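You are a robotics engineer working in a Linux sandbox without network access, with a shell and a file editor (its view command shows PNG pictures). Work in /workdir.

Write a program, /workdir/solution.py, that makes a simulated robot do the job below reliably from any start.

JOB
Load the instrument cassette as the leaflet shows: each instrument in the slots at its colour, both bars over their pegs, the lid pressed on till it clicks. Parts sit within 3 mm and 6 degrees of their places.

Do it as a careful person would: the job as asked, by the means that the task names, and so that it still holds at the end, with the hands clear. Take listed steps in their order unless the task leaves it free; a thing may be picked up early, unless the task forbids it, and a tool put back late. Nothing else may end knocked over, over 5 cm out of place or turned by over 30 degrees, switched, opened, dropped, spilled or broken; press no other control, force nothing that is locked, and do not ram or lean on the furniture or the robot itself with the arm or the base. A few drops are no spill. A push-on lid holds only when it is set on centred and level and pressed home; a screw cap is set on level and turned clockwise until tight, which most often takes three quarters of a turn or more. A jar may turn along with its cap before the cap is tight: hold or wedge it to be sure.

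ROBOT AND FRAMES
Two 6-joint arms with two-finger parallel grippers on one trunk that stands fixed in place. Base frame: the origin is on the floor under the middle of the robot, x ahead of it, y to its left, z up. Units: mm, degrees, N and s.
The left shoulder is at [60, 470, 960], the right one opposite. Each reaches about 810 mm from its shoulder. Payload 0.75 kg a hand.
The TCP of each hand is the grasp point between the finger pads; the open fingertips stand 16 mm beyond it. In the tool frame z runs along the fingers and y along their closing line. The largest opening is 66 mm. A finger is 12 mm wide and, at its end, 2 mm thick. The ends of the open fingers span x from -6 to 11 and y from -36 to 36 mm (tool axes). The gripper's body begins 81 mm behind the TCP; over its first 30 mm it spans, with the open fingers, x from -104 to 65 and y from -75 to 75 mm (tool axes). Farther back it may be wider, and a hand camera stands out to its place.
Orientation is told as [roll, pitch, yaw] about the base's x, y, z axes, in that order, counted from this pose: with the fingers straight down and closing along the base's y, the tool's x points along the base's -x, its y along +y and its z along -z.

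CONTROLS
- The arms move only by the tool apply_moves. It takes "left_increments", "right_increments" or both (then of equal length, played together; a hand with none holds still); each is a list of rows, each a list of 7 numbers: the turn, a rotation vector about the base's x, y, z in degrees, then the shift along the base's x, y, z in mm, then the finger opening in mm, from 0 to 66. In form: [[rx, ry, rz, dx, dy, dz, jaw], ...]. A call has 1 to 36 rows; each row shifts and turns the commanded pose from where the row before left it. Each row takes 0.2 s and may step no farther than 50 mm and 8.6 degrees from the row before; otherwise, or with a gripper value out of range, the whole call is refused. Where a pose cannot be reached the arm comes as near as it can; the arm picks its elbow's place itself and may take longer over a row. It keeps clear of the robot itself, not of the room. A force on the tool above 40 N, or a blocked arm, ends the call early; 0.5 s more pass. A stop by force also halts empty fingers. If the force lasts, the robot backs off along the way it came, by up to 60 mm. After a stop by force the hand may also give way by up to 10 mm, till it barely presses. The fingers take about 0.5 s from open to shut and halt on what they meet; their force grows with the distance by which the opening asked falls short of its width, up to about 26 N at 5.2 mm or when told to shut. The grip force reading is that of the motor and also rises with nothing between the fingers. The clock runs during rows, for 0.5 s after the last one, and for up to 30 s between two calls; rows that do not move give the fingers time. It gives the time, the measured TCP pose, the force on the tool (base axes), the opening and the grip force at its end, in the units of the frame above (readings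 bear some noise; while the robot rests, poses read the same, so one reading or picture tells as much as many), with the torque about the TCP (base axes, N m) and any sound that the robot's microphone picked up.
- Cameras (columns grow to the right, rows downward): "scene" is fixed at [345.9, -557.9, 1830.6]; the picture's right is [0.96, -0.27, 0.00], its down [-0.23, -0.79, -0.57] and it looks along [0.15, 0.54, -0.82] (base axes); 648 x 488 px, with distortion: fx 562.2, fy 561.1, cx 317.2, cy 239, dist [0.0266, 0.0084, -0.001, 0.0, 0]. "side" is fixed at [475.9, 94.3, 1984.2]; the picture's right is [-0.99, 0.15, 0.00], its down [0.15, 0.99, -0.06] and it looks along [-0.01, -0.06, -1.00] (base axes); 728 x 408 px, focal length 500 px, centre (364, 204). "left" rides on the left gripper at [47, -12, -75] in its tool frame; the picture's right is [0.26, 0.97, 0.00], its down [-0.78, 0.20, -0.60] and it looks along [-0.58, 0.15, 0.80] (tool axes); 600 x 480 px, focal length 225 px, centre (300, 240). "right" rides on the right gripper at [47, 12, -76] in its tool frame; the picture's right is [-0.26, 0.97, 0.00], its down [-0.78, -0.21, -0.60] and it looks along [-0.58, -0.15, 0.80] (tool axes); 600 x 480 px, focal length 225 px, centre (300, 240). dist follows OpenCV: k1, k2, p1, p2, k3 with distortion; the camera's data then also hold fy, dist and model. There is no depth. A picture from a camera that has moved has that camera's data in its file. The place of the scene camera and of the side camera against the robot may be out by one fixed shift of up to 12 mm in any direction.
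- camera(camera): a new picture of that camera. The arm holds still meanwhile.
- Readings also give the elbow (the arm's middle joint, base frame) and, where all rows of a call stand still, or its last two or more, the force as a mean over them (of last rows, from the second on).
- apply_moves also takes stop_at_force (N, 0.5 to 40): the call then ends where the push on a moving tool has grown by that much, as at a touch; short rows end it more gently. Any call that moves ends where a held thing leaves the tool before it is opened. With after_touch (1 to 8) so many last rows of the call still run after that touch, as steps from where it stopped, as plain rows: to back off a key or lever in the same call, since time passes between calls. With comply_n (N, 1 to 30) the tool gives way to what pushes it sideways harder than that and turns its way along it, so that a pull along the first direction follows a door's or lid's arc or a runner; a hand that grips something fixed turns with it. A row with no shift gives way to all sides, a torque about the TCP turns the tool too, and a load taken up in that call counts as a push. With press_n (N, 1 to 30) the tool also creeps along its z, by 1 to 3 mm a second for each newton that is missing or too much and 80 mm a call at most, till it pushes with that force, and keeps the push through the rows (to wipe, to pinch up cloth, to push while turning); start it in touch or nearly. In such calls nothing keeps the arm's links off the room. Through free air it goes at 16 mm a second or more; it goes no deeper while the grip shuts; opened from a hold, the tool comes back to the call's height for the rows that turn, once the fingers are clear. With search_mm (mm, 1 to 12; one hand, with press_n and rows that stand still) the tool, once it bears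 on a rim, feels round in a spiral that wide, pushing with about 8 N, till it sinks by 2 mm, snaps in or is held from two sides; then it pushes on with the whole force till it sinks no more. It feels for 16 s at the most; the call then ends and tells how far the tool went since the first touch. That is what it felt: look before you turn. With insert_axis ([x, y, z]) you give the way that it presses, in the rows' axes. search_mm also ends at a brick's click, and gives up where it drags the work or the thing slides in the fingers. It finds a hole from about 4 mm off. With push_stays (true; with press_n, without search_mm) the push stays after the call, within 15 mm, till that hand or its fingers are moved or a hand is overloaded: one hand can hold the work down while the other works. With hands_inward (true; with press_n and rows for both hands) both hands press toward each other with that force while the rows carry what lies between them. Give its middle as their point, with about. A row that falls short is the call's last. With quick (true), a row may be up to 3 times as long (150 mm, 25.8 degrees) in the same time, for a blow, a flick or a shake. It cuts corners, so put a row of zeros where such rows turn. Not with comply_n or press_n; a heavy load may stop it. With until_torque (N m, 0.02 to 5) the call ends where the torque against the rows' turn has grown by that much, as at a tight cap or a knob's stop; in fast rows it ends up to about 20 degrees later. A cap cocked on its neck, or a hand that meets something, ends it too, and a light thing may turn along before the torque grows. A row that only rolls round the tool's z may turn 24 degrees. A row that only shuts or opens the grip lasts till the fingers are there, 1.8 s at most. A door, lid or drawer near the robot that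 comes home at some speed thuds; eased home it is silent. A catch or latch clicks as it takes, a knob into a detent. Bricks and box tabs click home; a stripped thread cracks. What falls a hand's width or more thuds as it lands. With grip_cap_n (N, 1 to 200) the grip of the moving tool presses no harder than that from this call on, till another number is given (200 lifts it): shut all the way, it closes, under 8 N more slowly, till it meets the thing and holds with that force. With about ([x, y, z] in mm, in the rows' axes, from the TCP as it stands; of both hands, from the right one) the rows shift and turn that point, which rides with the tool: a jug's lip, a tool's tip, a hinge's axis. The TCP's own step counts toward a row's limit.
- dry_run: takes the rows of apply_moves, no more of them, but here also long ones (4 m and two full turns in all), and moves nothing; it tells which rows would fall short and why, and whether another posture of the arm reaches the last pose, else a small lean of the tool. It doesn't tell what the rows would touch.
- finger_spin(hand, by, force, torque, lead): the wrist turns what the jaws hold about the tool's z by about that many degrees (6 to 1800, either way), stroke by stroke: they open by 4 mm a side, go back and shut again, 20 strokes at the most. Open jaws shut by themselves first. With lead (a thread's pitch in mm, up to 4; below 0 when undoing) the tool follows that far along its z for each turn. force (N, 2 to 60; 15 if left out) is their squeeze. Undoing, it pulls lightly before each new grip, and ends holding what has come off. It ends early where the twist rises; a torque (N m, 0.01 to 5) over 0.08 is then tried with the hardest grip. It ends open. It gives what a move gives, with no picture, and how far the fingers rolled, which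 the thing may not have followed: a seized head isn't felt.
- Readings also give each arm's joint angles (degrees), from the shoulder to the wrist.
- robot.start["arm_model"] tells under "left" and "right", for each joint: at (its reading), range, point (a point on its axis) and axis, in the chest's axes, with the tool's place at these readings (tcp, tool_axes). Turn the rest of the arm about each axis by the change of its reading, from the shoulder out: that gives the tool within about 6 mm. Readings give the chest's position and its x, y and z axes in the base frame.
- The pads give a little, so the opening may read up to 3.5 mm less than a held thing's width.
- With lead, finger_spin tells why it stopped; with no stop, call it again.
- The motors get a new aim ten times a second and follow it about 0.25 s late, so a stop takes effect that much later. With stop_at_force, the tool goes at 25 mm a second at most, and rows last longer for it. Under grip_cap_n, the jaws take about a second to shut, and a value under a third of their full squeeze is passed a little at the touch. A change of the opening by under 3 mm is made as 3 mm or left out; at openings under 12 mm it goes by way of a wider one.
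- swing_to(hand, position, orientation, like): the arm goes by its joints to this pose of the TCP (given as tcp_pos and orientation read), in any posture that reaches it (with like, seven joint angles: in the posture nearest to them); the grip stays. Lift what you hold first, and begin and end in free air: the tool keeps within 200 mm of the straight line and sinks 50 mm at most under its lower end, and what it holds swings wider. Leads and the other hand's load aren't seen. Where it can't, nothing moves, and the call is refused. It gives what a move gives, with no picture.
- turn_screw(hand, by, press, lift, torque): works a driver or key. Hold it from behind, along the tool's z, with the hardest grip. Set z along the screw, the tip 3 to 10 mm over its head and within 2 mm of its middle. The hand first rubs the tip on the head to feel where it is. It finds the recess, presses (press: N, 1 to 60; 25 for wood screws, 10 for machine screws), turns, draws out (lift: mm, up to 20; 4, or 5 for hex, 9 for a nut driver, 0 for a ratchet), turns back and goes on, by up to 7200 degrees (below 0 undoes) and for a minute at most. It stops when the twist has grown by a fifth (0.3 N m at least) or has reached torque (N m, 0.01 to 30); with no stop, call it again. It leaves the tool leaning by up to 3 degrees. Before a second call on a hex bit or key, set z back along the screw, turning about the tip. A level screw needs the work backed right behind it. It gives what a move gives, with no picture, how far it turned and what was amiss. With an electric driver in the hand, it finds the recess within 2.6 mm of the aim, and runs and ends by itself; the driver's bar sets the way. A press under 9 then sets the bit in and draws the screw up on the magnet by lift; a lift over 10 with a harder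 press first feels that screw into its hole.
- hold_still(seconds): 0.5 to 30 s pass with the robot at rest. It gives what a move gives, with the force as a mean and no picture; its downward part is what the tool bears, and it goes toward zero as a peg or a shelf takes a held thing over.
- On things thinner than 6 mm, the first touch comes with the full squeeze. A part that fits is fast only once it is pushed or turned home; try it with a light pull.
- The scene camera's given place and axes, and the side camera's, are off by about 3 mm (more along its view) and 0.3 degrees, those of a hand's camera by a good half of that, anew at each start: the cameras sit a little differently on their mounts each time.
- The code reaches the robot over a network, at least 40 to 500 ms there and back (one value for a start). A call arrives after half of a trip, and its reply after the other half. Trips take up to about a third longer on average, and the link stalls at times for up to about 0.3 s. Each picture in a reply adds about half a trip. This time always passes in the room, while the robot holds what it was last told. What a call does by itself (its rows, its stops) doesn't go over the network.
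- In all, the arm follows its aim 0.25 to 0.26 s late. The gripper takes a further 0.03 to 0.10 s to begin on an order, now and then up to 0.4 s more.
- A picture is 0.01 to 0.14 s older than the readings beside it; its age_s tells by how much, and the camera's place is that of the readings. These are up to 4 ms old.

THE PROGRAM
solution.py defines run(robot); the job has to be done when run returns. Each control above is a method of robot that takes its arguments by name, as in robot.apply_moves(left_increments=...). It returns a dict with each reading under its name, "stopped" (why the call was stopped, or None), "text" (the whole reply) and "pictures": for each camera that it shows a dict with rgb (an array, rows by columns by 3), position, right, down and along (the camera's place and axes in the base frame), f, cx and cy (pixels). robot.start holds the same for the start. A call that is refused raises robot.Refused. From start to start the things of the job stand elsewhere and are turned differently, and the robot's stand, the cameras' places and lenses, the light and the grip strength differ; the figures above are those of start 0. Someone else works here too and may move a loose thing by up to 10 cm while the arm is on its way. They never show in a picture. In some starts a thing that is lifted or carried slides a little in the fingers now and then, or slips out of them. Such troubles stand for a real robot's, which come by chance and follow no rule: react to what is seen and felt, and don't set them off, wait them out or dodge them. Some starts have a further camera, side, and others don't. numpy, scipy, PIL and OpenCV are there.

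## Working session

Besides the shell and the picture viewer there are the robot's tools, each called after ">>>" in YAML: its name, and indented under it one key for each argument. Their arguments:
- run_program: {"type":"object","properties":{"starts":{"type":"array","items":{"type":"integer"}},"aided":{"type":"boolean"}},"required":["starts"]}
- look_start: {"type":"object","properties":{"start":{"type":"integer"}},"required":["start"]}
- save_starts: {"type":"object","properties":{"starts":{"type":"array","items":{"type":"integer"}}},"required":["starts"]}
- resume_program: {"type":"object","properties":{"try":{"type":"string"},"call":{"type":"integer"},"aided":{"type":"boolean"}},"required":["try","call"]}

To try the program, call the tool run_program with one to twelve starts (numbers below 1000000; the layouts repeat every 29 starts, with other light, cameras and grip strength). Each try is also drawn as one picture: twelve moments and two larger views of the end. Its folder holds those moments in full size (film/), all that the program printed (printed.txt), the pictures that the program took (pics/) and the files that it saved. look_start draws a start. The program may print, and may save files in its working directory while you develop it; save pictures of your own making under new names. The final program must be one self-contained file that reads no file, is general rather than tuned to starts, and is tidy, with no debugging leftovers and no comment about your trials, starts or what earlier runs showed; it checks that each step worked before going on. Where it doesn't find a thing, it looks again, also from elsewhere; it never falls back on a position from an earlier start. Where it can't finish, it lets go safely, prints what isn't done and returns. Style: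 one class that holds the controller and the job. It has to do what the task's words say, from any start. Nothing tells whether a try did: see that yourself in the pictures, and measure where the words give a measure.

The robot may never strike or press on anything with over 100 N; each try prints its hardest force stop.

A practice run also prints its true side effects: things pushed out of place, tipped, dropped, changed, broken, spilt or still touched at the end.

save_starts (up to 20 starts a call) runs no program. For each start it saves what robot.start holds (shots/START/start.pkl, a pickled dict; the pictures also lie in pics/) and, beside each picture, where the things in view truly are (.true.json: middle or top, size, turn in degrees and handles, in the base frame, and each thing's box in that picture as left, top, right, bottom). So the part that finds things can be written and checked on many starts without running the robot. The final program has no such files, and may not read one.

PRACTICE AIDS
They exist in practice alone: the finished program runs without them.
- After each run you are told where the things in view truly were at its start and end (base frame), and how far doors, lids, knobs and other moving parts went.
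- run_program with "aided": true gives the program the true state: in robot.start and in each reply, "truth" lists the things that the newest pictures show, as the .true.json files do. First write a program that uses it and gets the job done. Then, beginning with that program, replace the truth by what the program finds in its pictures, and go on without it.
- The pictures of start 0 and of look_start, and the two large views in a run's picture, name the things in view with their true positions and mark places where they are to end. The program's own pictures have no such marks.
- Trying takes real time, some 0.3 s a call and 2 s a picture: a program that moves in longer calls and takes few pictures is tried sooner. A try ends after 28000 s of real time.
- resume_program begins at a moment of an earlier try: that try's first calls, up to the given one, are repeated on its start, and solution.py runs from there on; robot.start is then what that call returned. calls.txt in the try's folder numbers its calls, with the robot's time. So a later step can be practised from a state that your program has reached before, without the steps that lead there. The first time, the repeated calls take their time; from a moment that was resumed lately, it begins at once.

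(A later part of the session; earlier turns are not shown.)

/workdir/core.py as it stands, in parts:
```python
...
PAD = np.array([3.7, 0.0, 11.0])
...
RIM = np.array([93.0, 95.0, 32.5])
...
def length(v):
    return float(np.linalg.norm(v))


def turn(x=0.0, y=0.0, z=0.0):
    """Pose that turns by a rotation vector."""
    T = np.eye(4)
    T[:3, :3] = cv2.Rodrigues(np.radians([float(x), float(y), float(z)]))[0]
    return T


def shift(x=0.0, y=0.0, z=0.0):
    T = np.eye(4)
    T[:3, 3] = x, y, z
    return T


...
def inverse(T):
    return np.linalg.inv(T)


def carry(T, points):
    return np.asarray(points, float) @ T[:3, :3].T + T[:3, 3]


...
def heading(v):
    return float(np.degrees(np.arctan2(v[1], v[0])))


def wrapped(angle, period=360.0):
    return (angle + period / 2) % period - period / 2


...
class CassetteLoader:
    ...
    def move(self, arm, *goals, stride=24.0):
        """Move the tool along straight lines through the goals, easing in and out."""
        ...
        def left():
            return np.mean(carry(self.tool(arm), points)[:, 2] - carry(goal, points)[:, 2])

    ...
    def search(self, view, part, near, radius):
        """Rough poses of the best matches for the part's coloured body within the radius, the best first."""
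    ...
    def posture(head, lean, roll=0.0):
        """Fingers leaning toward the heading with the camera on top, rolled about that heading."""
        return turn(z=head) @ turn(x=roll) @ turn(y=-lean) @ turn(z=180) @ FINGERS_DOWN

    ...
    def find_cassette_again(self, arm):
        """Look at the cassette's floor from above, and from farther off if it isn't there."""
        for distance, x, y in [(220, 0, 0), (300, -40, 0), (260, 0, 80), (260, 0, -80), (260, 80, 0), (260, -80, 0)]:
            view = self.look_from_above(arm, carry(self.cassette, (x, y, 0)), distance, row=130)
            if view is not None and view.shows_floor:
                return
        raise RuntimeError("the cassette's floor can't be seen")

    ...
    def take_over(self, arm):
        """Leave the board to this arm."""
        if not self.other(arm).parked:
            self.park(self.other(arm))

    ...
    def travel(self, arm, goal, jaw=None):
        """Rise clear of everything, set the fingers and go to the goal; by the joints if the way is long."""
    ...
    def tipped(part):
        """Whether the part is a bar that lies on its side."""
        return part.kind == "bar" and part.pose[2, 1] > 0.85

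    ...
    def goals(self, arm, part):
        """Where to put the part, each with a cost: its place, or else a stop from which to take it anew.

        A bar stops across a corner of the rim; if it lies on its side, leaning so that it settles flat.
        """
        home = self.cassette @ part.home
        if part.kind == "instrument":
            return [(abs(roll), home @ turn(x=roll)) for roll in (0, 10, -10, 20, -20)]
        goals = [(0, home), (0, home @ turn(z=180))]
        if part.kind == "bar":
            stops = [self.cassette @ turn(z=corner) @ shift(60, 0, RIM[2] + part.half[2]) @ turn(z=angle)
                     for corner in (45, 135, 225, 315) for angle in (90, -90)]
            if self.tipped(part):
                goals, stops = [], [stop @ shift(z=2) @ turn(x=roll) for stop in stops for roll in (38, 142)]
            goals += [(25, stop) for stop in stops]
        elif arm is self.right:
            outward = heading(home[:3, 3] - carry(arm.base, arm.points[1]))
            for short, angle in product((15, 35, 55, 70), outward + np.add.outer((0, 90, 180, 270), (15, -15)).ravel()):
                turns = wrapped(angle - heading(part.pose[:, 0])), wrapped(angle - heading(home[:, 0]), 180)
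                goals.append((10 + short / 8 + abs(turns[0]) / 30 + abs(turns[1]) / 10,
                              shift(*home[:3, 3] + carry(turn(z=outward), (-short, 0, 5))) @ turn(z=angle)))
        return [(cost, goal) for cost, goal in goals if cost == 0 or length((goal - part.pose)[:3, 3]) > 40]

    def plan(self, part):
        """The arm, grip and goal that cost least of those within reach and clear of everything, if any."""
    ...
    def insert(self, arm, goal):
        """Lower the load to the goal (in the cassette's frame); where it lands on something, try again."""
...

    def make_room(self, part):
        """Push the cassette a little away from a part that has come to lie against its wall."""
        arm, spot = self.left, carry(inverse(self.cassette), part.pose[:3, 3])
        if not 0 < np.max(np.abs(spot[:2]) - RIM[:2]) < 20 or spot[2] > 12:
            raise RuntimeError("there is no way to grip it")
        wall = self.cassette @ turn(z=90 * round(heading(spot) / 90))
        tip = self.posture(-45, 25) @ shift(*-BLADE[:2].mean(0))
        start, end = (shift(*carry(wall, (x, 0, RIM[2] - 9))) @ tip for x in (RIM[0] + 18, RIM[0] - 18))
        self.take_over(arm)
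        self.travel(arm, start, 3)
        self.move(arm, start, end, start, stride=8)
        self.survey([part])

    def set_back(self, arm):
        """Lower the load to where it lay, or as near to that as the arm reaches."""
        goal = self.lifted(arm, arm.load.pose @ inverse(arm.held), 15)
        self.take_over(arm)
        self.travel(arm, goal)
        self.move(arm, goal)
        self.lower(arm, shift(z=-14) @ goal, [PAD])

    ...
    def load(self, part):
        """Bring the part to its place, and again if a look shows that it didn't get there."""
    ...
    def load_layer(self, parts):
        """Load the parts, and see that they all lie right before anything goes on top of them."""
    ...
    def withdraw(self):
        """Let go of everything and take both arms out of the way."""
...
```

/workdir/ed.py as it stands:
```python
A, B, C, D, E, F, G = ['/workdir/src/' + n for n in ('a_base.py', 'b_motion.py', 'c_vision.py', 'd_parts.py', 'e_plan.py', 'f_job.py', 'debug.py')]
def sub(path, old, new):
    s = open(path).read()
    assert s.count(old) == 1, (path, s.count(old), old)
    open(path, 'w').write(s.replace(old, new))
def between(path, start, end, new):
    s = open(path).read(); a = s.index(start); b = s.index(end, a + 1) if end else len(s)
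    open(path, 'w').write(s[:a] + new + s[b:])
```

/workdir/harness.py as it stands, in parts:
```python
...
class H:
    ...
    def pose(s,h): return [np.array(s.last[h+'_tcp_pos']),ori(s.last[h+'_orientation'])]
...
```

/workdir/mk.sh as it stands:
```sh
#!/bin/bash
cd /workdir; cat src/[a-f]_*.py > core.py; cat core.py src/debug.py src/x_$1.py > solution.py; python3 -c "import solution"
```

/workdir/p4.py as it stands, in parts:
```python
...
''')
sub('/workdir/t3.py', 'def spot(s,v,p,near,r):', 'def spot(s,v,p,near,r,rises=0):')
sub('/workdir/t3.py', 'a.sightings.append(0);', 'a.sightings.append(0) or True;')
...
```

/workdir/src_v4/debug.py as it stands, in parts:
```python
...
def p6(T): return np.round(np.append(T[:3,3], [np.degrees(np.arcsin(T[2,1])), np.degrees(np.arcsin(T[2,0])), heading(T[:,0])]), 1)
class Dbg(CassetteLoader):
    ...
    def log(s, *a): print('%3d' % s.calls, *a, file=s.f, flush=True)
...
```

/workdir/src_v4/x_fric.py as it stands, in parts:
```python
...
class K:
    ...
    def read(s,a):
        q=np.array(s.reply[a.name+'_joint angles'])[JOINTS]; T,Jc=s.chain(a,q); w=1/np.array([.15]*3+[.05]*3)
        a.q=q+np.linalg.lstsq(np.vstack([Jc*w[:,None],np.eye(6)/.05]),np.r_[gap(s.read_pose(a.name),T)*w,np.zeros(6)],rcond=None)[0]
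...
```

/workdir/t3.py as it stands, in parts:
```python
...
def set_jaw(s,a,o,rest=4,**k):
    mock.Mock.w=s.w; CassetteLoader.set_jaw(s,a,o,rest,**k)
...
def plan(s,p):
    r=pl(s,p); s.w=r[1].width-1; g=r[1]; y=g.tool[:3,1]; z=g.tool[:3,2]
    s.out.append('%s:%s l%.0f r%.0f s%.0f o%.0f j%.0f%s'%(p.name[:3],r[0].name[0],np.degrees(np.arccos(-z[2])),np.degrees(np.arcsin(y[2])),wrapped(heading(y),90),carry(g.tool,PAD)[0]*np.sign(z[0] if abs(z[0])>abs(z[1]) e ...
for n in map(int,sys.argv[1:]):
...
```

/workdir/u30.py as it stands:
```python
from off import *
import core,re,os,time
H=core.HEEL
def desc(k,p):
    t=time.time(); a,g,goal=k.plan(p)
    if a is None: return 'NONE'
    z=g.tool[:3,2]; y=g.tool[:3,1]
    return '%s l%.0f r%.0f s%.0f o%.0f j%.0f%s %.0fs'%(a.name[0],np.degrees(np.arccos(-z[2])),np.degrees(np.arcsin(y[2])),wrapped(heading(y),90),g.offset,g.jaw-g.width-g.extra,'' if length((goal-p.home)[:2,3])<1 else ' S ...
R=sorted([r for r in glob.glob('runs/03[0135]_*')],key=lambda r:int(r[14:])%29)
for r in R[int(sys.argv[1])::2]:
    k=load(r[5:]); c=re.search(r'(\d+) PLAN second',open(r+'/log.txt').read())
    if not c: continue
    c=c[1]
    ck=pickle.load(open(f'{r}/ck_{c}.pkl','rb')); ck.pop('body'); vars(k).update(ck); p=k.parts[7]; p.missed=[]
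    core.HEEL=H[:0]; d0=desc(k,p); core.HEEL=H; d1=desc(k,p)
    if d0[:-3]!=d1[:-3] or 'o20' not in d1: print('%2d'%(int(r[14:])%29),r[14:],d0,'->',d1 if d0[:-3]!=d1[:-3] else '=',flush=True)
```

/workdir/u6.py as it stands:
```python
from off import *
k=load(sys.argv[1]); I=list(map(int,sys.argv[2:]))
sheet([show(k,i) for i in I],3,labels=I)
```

```bash
cd /workdir && cat > u31.py <<'EOF'
exec(open('u30.py').read().split('R=sorted')[0])
offs=[]
for r in sorted(glob.glob('runs/03[0135]_*')):
    A=pickle.load(open(sorted(glob.glob(r+'/ck_*'))[0],'rb'))['arms']; offs.append((A['left'].offsets,A['right'].offsets))
offs=np.array(offs); print('elbow offs',offs[:,:,2].min(),offs[:,:,2].max(),offs[:,:,2].std())
for run in sys.argv[1:]:
    r='runs/'+run; k=load(run); c=re.search(r'(\d+) PLAN second',open(r+'/log.txt').read())[1]
    ck=pickle.load(open(f'{r}/ck_{c}.pkl','rb')); ck.pop('body'); vars(k).update(ck); p=k.parts[7]; p.missed=[]
    print(run,'own',k.left.offsets[2],k.right.offsets[2])
    for e in (-2,0,1,2,3):
        for a in k.arms.values(): a.offsets[2]=e
        k.parts[6].pose=k.parts[6].home; k.parts[6].missed=[]; d=desc(k,p)
        k.parts[6].pose=shift(145,193,7.5)@turn(z=-90)
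        print('  ',e,d,'| first',desc(k,k.parts[6]),flush=True)
EOF
python3 u31.py 035_start255 031_start220 > /tmp/a.txt & python3 u31.py 033_start227 035_start235 > /tmp/b.txt; wait; cat /tmp/a.txt /tmp/b.txt
```

```text
elbow offs -0.9464567648614847 0.38225903352137136 0.2643695239645851
035_start255 own 0.011615204576294431 -0.02877720756676904
   -2 l l46 r-13 s24 o-78 j6 STAGE 2s | first l l48 r-20 s8 o0 j12 0s
   0 l l46 r-13 s24 o-78 j6 STAGE 2s | first l l48 r-20 s8 o0 j12 0s
   1 l l46 r-13 s24 o-78 j6 STAGE 2s | first l l45 r-20 s8 o-25 j12 1s
   2 l l46 r-13 s24 o-78 j6 STAGE 1s | first l l45 r-20 s8 o-25 j12 1s
   3 NONE | first l l48 r-20 s8 o-25 j12 1s
031_start220 own -0.27396919745391796 -0.40167114310017676
   -2 l l43 r-13 s16 o-78 j12 STAGE 5s | first l l43 r-13 s8 o20 j12 0s
   0 l l43 r-13 s16 o-78 j12 STAGE 5s | first l l43 r-13 s8 o20 j12 0s
   1 l l43 r-13 s16 o-78 j12 STAGE 4s | first l l43 r-13 s8 o20 j12 0s
   2 l l46 r-13 s16 o-78 j12 STAGE 4s | first l l43 r-13 s8 o20 j12 0s
   3 l l46 r-13 s16 o-78 j12 STAGE 4s | first l l43 r-13 s8 o20 j12 0s
elbow offs -0.9464567648614847 0.38225903352137136 0.2643695239645851
033_start227 own -0.10494287573431069 0.12656474222784578
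   -2 l l46 r-13 s16 o-78 j12 STAGE 4s | first l l46 r-13 s8 o0 j12 0s
   0 r l43 r13 s-24 o-66 j6 4s | first l l46 r-13 s8 o0 j12 0s
   1 r l43 r13 s-24 o-66 j6 4s | first l l46 r-13 s8 o0 j12 0s
   2 r l43 r13 s-24 o-66 j6 4s | first l l46 r-13 s8 o0 j12 0s
   3 r l43 r13 s-24 o-66 j6 4s | first l l48 r-20 s-0 o0 j12 0s
035_start235 own -0.21225806540411235 -0.18850166765211135
   -2 l l43 r-13 s8 o-78 j12 STAGE 6s | first l l38 r-13 s-0 o20 j12 0s
   0 l l46 r-13 s8 o-78 j12 STAGE 6s | first l l41 r-6 s8 o20 j12 0s
   1 l l46 r-13 s8 o-78 j12 STAGE 5s | first l l45 r-6 s8 o20 j12 0s
   2 l l46 r-13 s8 o-78 j12 STAGE 5s | first l l45 r-6 s8 o20 j12 0s
   3 l l45 r-6 s16 o-78 j12 STAGE 5s | first l l38 r-13 s8 o20 j12 0s
```

```bash
cd /workdir && cat > /tmp/e.py <<'EOF'
import sys; sys.path.insert(0,'/workdir')
from ed import *
between(F, "    def make_room(self, part):", "    def set_back(", '''    def make_room(self, part):
        """Take the cassette by its wall and slide it a little away from a part that lies too near to be gripped."""
        arm, spot = self.left, carry(inverse(self.cassette), part.pose[:3, 3])
        place = carry(self.cassette @ turn(z=90 * round(heading(spot) / 90)), (-18, 0, 0))
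        if not 0 < np.max(np.abs(spot[:2]) - RIM[:2]) < 60 or spot[2] > 12 or length(place) > 40:
            raise RuntimeError("there is no way to grip it")
        tool = self.cassette @ shift(0, RIM[1] - 1.5, RIM[2] - 8) @ self.posture(0, 30) @ shift(*-PAD)
        self.take_over(arm)
        self.travel(arm, tool, 20)
        self.move(arm, tool, stride=10)
        self.set_jaw(arm, 0)
        self.move(arm, shift(*place - self.cassette[:3, 3]) @ self.tool(arm), stride=6)
        self.set_jaw(arm, 20)
        self.find_cassette_again(arm)

''')
sub(F, '''        goals = [(0, home), (0, home @ turn(z=180))]
''', '''        goals, stops = [(0, home), (60 * (part.kind == "lid"), home @ turn(z=180))], []
''')
sub(F, '''            goals += [(25, stop) for stop in stops]
''', '''            stops = [(25, stop) for stop in stops]
''')
sub(F, '''                turns = wrapped(angle - heading(part.pose[:, 0])), wrapped(angle - heading(home[:, 0]), 180)
                goals.append((10 + short / 8 + abs(turns[0]) / 30 + abs(turns[1]) / 10,
''', '''                turns = wrapped(angle - heading(part.pose[:, 0])), wrapped(angle - heading(home[:, 0]))
                stops.append((10 + short / 8 + abs(turns[0]) / 30 + abs(turns[1]) / 10,
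''')
sub(F, '''        return [(cost, goal) for cost, goal in goals if cost == 0 or length((goal - part.pose)[:3, 3]) > 40]
''', '''        return goals + [(cost, stop) for cost, stop in stops if length((stop - part.pose)[:3, 3]) > 40]
''')
sub('/workdir/t3.py', "'' if length((r[2]-p.home)[:2,3])<1 else", "(' H%.0f'%p6(r[2])[5])*(p.kind=='lid') if length((r[2]-p.home)[:2,3])<1 else")
EOF
python3 /tmp/e.py && ./mk.sh job && (python3 t3.py 14 18 22 > /tmp/m1.txt 2>&1 & python3 t3.py 23 0 24 > /tmp/m2.txt 2>&1; wait; cat /tmp/m1.txt /tmp/m2.txt | sed 's/^\([0-9]*\) .*\(| sec\)/\1 \2/' | cut -c1-260)
```

```text
14 | sec:l l45 r-0 s-0 o20 j26 | lid:r l45 r-0 s-0 o0 j27 STAGE[-10.6  30. ] | lid:r l45 r-0 s-0 o0 j27 STAGE[-38.9  30. ] | lid:r l45 r-0 s-0 o0 j27 STAGE[-10.6  30. ] | lid:r l45 r-0 s-0 o0 j27 STAGE[-38.9  30. ] | lid:r l45 r-0 s-0 o0 j27 STAGE[-10.6  30. ]
18 | sec:l l45 r-0 s-0 o20 j26 | lid:r l41 r-0 s-0 o0 j27 STAGE[-10.6  60. ] | lid:r l41 r-0 s-0 o0 j27 STAGE[-38.9  60. ] | lid:r l41 r-0 s-0 o0 j27 STAGE[-10.6  60. ] | lid:r l41 r-0 s-0 o0 j27 STAGE[-38.9  60. ] | lid:r l41 r-0 s-0 o0 j27 STAGE[-10.6  60. ]
22 | sec:r l45 r6 s0 o-25 j27
23 | sec:l l30 r-0 s-0 o20 j26 | lid:r l45 r-0 s0 o-0 j27 STAGE[ -41.6 -145.9] | lid:l l41 r-6 s16 o0 j62 H-90
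0 | sec:l l45 r-0 s8 o-66 j27 | lid:l l31 r-6 s-0 o0 j28 H-90
24 | sec:r l41 r6 s-24 o-66 j24 | lid:r l41 r-0 s0 o-0 j27 H-90
```

```bash
cd /workdir && cat > /tmp/e.py <<'EOF'
import sys; sys.path.insert(0,'/workdir')
from ed import *
between(F, "    def goals(self, arm, part):", "    def plan(", '''    def goals(self, arm, part):
        """Where to put the part, each with a cost: its place, or else a stop from which to take it anew.

        A bar stops across a corner of the rim; if it lies on its side, leaning so that it settles flat.
        The lid stops askew on the rim, for the left hand to take it on from the right one.
        """
        home = self.cassette @ part.home
        if part.kind == "instrument":
            return [(abs(roll), home @ turn(x=roll)) for roll in (0, 10, -10, 20, -20)]
        goals, stops = [(0, home), (0, home @ turn(z=180))], []
        if part.kind == "bar":
            stops = [(25, self.cassette @ turn(z=corner) @ shift(60, 0, RIM[2] + part.half[2]) @ turn(z=angle))
                     for corner in (45, 135, 225, 315) for angle in (90, -90)]
            if self.tipped(part):
                goals = []
                stops = [(cost, stop @ shift(z=2) @ turn(x=roll)) for cost, stop in stops for roll in (38, 142)]
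        elif arm is self.right:
            outward = heading(home[:3, 3] - carry(arm.base, arm.points[1]))
            for short, quarter, askew in product((15, 35, 55, 70), (0, 90, 180, 270), (15, -15)):
                angle = outward + quarter + askew
                turns = wrapped(angle - heading(part.pose[:, 0])), wrapped(angle - heading(home[:, 0]), 180)
                stops.append((10 + short / 8 + abs(turns[0]) / 30 + abs(turns[1]) / 10,
                              shift(*home[:3, 3] + carry(turn(z=outward), (-short, 0, 5))) @ turn(z=angle)))
        return goals + [(cost, stop) for cost, stop in stops if length((stop - part.pose)[:3, 3]) > 40]

''')
EOF
python3 /tmp/e.py && ls runs/035_start255 | grep ck_ | tr '\n' ' ' && cat > src/x_room.py <<'EOF'
RESUME = ('035_start255', 254)
def body(k):
    k.prepare = lambda: k.make_room(k.parts[7])
    k.run()
EOF
./mk.sh room
```

```text
ck_102.pkl ck_133.pkl ck_160.pkl ck_190.pkl ck_217.pkl ck_254.pkl ck_343.pkl ck_48.pkl ck_78.pkl 
```

>>> resume_program:
  try: "035_start255"
  call: 254

```text
start 255: the program ran to its end; ended at 774 s after 107 calls; force stops 0; side effects: none; picture: runs/036_start255/film.png
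truly, at the start (base frame, mm): blue mirror middle [560.0, 302.0, 925.0], turned -89.0 degrees; red explorer middle [544.0, 395.0, 925.0], turned -89.0 degrees; green scaler middle [546.0, 240.0, 925.0], turned -89.0 degrees; yellow excavator middle [545.0, 364.0, 925.0], turned -89.0 degrees; purple plugger middle [546.0, 271.0, 925.0], turned -89.0 degrees; orange burnisher middle [545.0, 333.0, 925.0], turned -89.0 degrees; retaining bar middle [690.0, 308.0, 921.0], turned -89.0 degrees; retaining bar middle [692.0, 108.0, 921.0], turned -89.0 degrees; cassette lid middle [525.0, -142.0, 920.0], turned 177.0 degrees
truly, at the end (base frame, mm): blue mirror middle [551.0, 181.0, 926.0], turned -87.0 degrees; red explorer middle [538.0, 155.0, 926.0], turned -87.0 degrees; green scaler middle [538.0, 130.0, 926.0], turned -87.0 degrees; yellow excavator middle [541.0, 106.0, 926.0], turned -87.0 degrees; purple plugger middle [541.0, 81.0, 926.0], turned -87.0 degrees; orange burnisher middle [544.0, 56.0, 926.0], turned -87.0 degrees; retaining bar middle [570.0, 116.0, 940.0], turned -91.0 degrees; retaining bar middle [692.0, 108.0, 921.0], turned -89.0 degrees; cassette lid middle [525.0, -142.0, 920.0], turned 177.0 degrees; instrument cassette middle [540.0, 118.0, 927.0], turned -87.0 degrees
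  CASSETTE MOVED [-7.3  4.3  0.   0.   0.   2.7]
ok blu 0.3 0.1 c264 p6
ok ora 0.3 -0.8 c290 p7
ok blu 0.7 0.2 c323 p6
some parts couldn't be put in their places
Not in place: blue instrument, second bar, lid
```

```bash
cd /workdir && head -24 runs/036_start255/log.txt | cut -c1-170; cat > src/x_room.py <<'EOF'
RESUME = ('035_start255', 254)
def body(k):
    k.make_room(k.parts[7]); k.make_room(k.parts[7])
    k.load_layer(k.parts[6:8]); k.load(k.parts[8]); k.withdraw()
EOF
./mk.sh room; python3 u6.py 036_start255 1 2
```

```text
257    jaw 0 2.7 31.9
259    jaw 20 19.8 0.1
262     floor v0 l (24, 132, 158, 43, 43) [-7.17  4.01  0.07  0.03 -0.06  2.79] mount [-0.61  1.35 -0.75]
262   CASSETTE MOVED [-7.3  4.3  0.   0.   0.   2.7]
264     floor v1 l (37, 124, 148, 43, 43) [-0.47  0.16 -0.39  0.   -0.01 -0.01] mount [-0.46  1.22 -0.76]
264    spot v1 green instrument [-1.2 12.  11.2  0.   0.   0.1] ((243, 172, 300, -0.08, 1), array([ 0.25, -0.06]))
264    spot v1 red instrument [ 0.1 37.4 11.3 -0.   0.   0. ] ((244, 203, 300, -0.04, 1), array([-0.01, -0.43]))
264    spot v1 blue instrument [-19.8  62.3  12.7  -0.    0.    0.3] ((198, 175, 208, -0.14, 0), array([-0.13, -0.01]))
264    spot v1 orange instrument [-24.7 -63.1  11.9  -0.    0.    0. ] ((215, 187, 262, -0.16, 0), array([-0.2 , -0.37]))
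264    spot v1 purple instrument [ -0.5 -37.7  11.   -0.   -0.   -0. ] ((241, 211, 300, 0.14, 1), array([-0.05,  0.13]))
264    spot v1 yellow instrument [  0.1 -12.5  11.3   0.    0.    0.1] ((245, 242, 300, -0.09, 1), array([-0.  , -0.49]))
264 PLAN blue instrument left z [ 0.21  0.   -0.98] y [-0. -1. -0.] off 12.0 jaw 23.0 goal [-0.  62.5 12.5  0.   0.  -0. ] 1.1
266     floor v2 l (58, 77, 121, 39, 39) [ 0.19 -0.15  0.19  0.04 -0.05 -0.  ] mount [-0.57  1.24 -0.55]
266    spot v2 blue instrument [-0.9 62.4 13.6 -0.   0.   0.2] ((260, 208, 300, -0.22, 1), array([-0.61, -0.79]))
266 PLAN blue instrument left z [ 0.37  0.   -0.93] y [-0. -1. -0.] off 0.0 jaw 23.0 goal [-0.  62.5 12.5  0.   0.  -0. ] 0.1
268     floor v3 l (56, 87, 124, 34, 34) [-0.18  0.2  -0.01 -0.   -0.02  0.06] mount [-0.56  1.42 -0.69]
268    spot v3 blue instrument [-0.7 62.4 12.3 -0.   0.   0.2] ((260, 211, 300, -0.12, 1), array([-0.59, -0.55]))
270     floor v4 l (48, 79, 105, 28, 28) [-0.13  0.12 -0.04  0.05  0.01 -0.02] mount [-0.55  1.41 -0.68]
270    spot v4 blue instrument [-0.8 62.5 12.6 -0.   0.   0.1] ((253, 196, 300, -0.17, 1), array([-0.62, -0.63]))
271    settle True 0 [-0.4  0.3  0.6 -0.4  0.3  0.5] -> [-0.4  0.3  0.6 -0.4  0.3  0.5] F [4.3, -3.5, 0.1]
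272    lower -1.5 1 [-2.5  0.5 -1.4 -2.5  0.5 -1.5] F [-2.9, 1.2, 1.4]
274    settle True 2 [-2.5  0.5 -1.4 -2.5  0.5 -1.5] -> [ 0.4 -0.9 -1.2  0.4 -0.8 -2. ] F [2.4, -0.8, 1.3]
274    lower -1.6 0 [ 0.4 -0.9 -1.2  0.4 -0.8 -2. ] F [2.4, -0.8, 1.3]
274    settle True 0 [ 0.4 -0.9 -1.2  0.4 -0.8 -2. ] -> [ 0.4 -0.9 -1.2  0.4 -0.8 -2. ] F [2.4, -0.8, 1.3]
```

View /workdir/v/a.png

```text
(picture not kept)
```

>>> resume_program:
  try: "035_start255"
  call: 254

```text
start 255: the program ran to its end; ended at 899 s after 156 calls; force stops 0; side effects: none; picture: runs/037_start255/film.png
truly, at the start (base frame, mm): blue mirror middle [560.0, 302.0, 925.0], turned -89.0 degrees; red explorer middle [544.0, 395.0, 925.0], turned -89.0 degrees; green scaler middle [546.0, 240.0, 925.0], turned -89.0 degrees; yellow excavator middle [545.0, 364.0, 925.0], turned -89.0 degrees; purple plugger middle [546.0, 271.0, 925.0], turned -89.0 degrees; orange burnisher middle [545.0, 333.0, 925.0], turned -89.0 degrees; retaining bar middle [690.0, 308.0, 921.0], turned -89.0 degrees; retaining bar middle [692.0, 108.0, 921.0], turned -89.0 degrees; cassette lid middle [525.0, -142.0, 920.0], turned 177.0 degrees
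truly, at the end (base frame, mm): blue mirror middle [539.0, 184.0, 926.0], turned -84.0 degrees; red explorer middle [527.0, 158.0, 926.0], turned -84.0 degrees; green scaler middle [529.0, 133.0, 926.0], turned -84.0 degrees; yellow excavator middle [533.0, 108.0, 926.0], turned -84.0 degrees; purple plugger middle [535.0, 83.0, 926.0], turned -84.0 degrees; orange burnisher middle [538.0, 58.0, 926.0], turned -84.0 degrees; retaining bar middle [565.0, 124.0, 936.0], turned -84.0 degrees; retaining bar middle [497.0, 117.0, 936.0], turned -84.0 degrees; cassette lid middle [531.0, 121.0, 953.0], turned -84.0 degrees; instrument cassette middle [531.0, 121.0, 927.0], turned -84.0 degrees
  CASSETTE MOVED [-7.5  4.   0.   0.   0.   2.5]
  CASSETTE MOVED [-15.2   7.1   0.    0.    0.    5.3]
ok sec 0.3 -1.2 c270 p10
ok lid 1.3 -0.1 c334 p10
```

```bash
cd /workdir && ./mk.sh job && tail -4 solution.py && python3 -c "print([(n,n%29) for n in (290,319,264,293,273,286,268,284,285,278,279,271)])"
```

```text
    finally: k.dump()
def body(k):
    if RESUME: k.prepare = lambda: None
    k.run()
[(290, 0), (319, 0), (264, 3), (293, 3), (273, 12), (286, 25), (268, 7), (284, 23), (285, 24), (278, 17), (279, 18), (271, 10)]
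```

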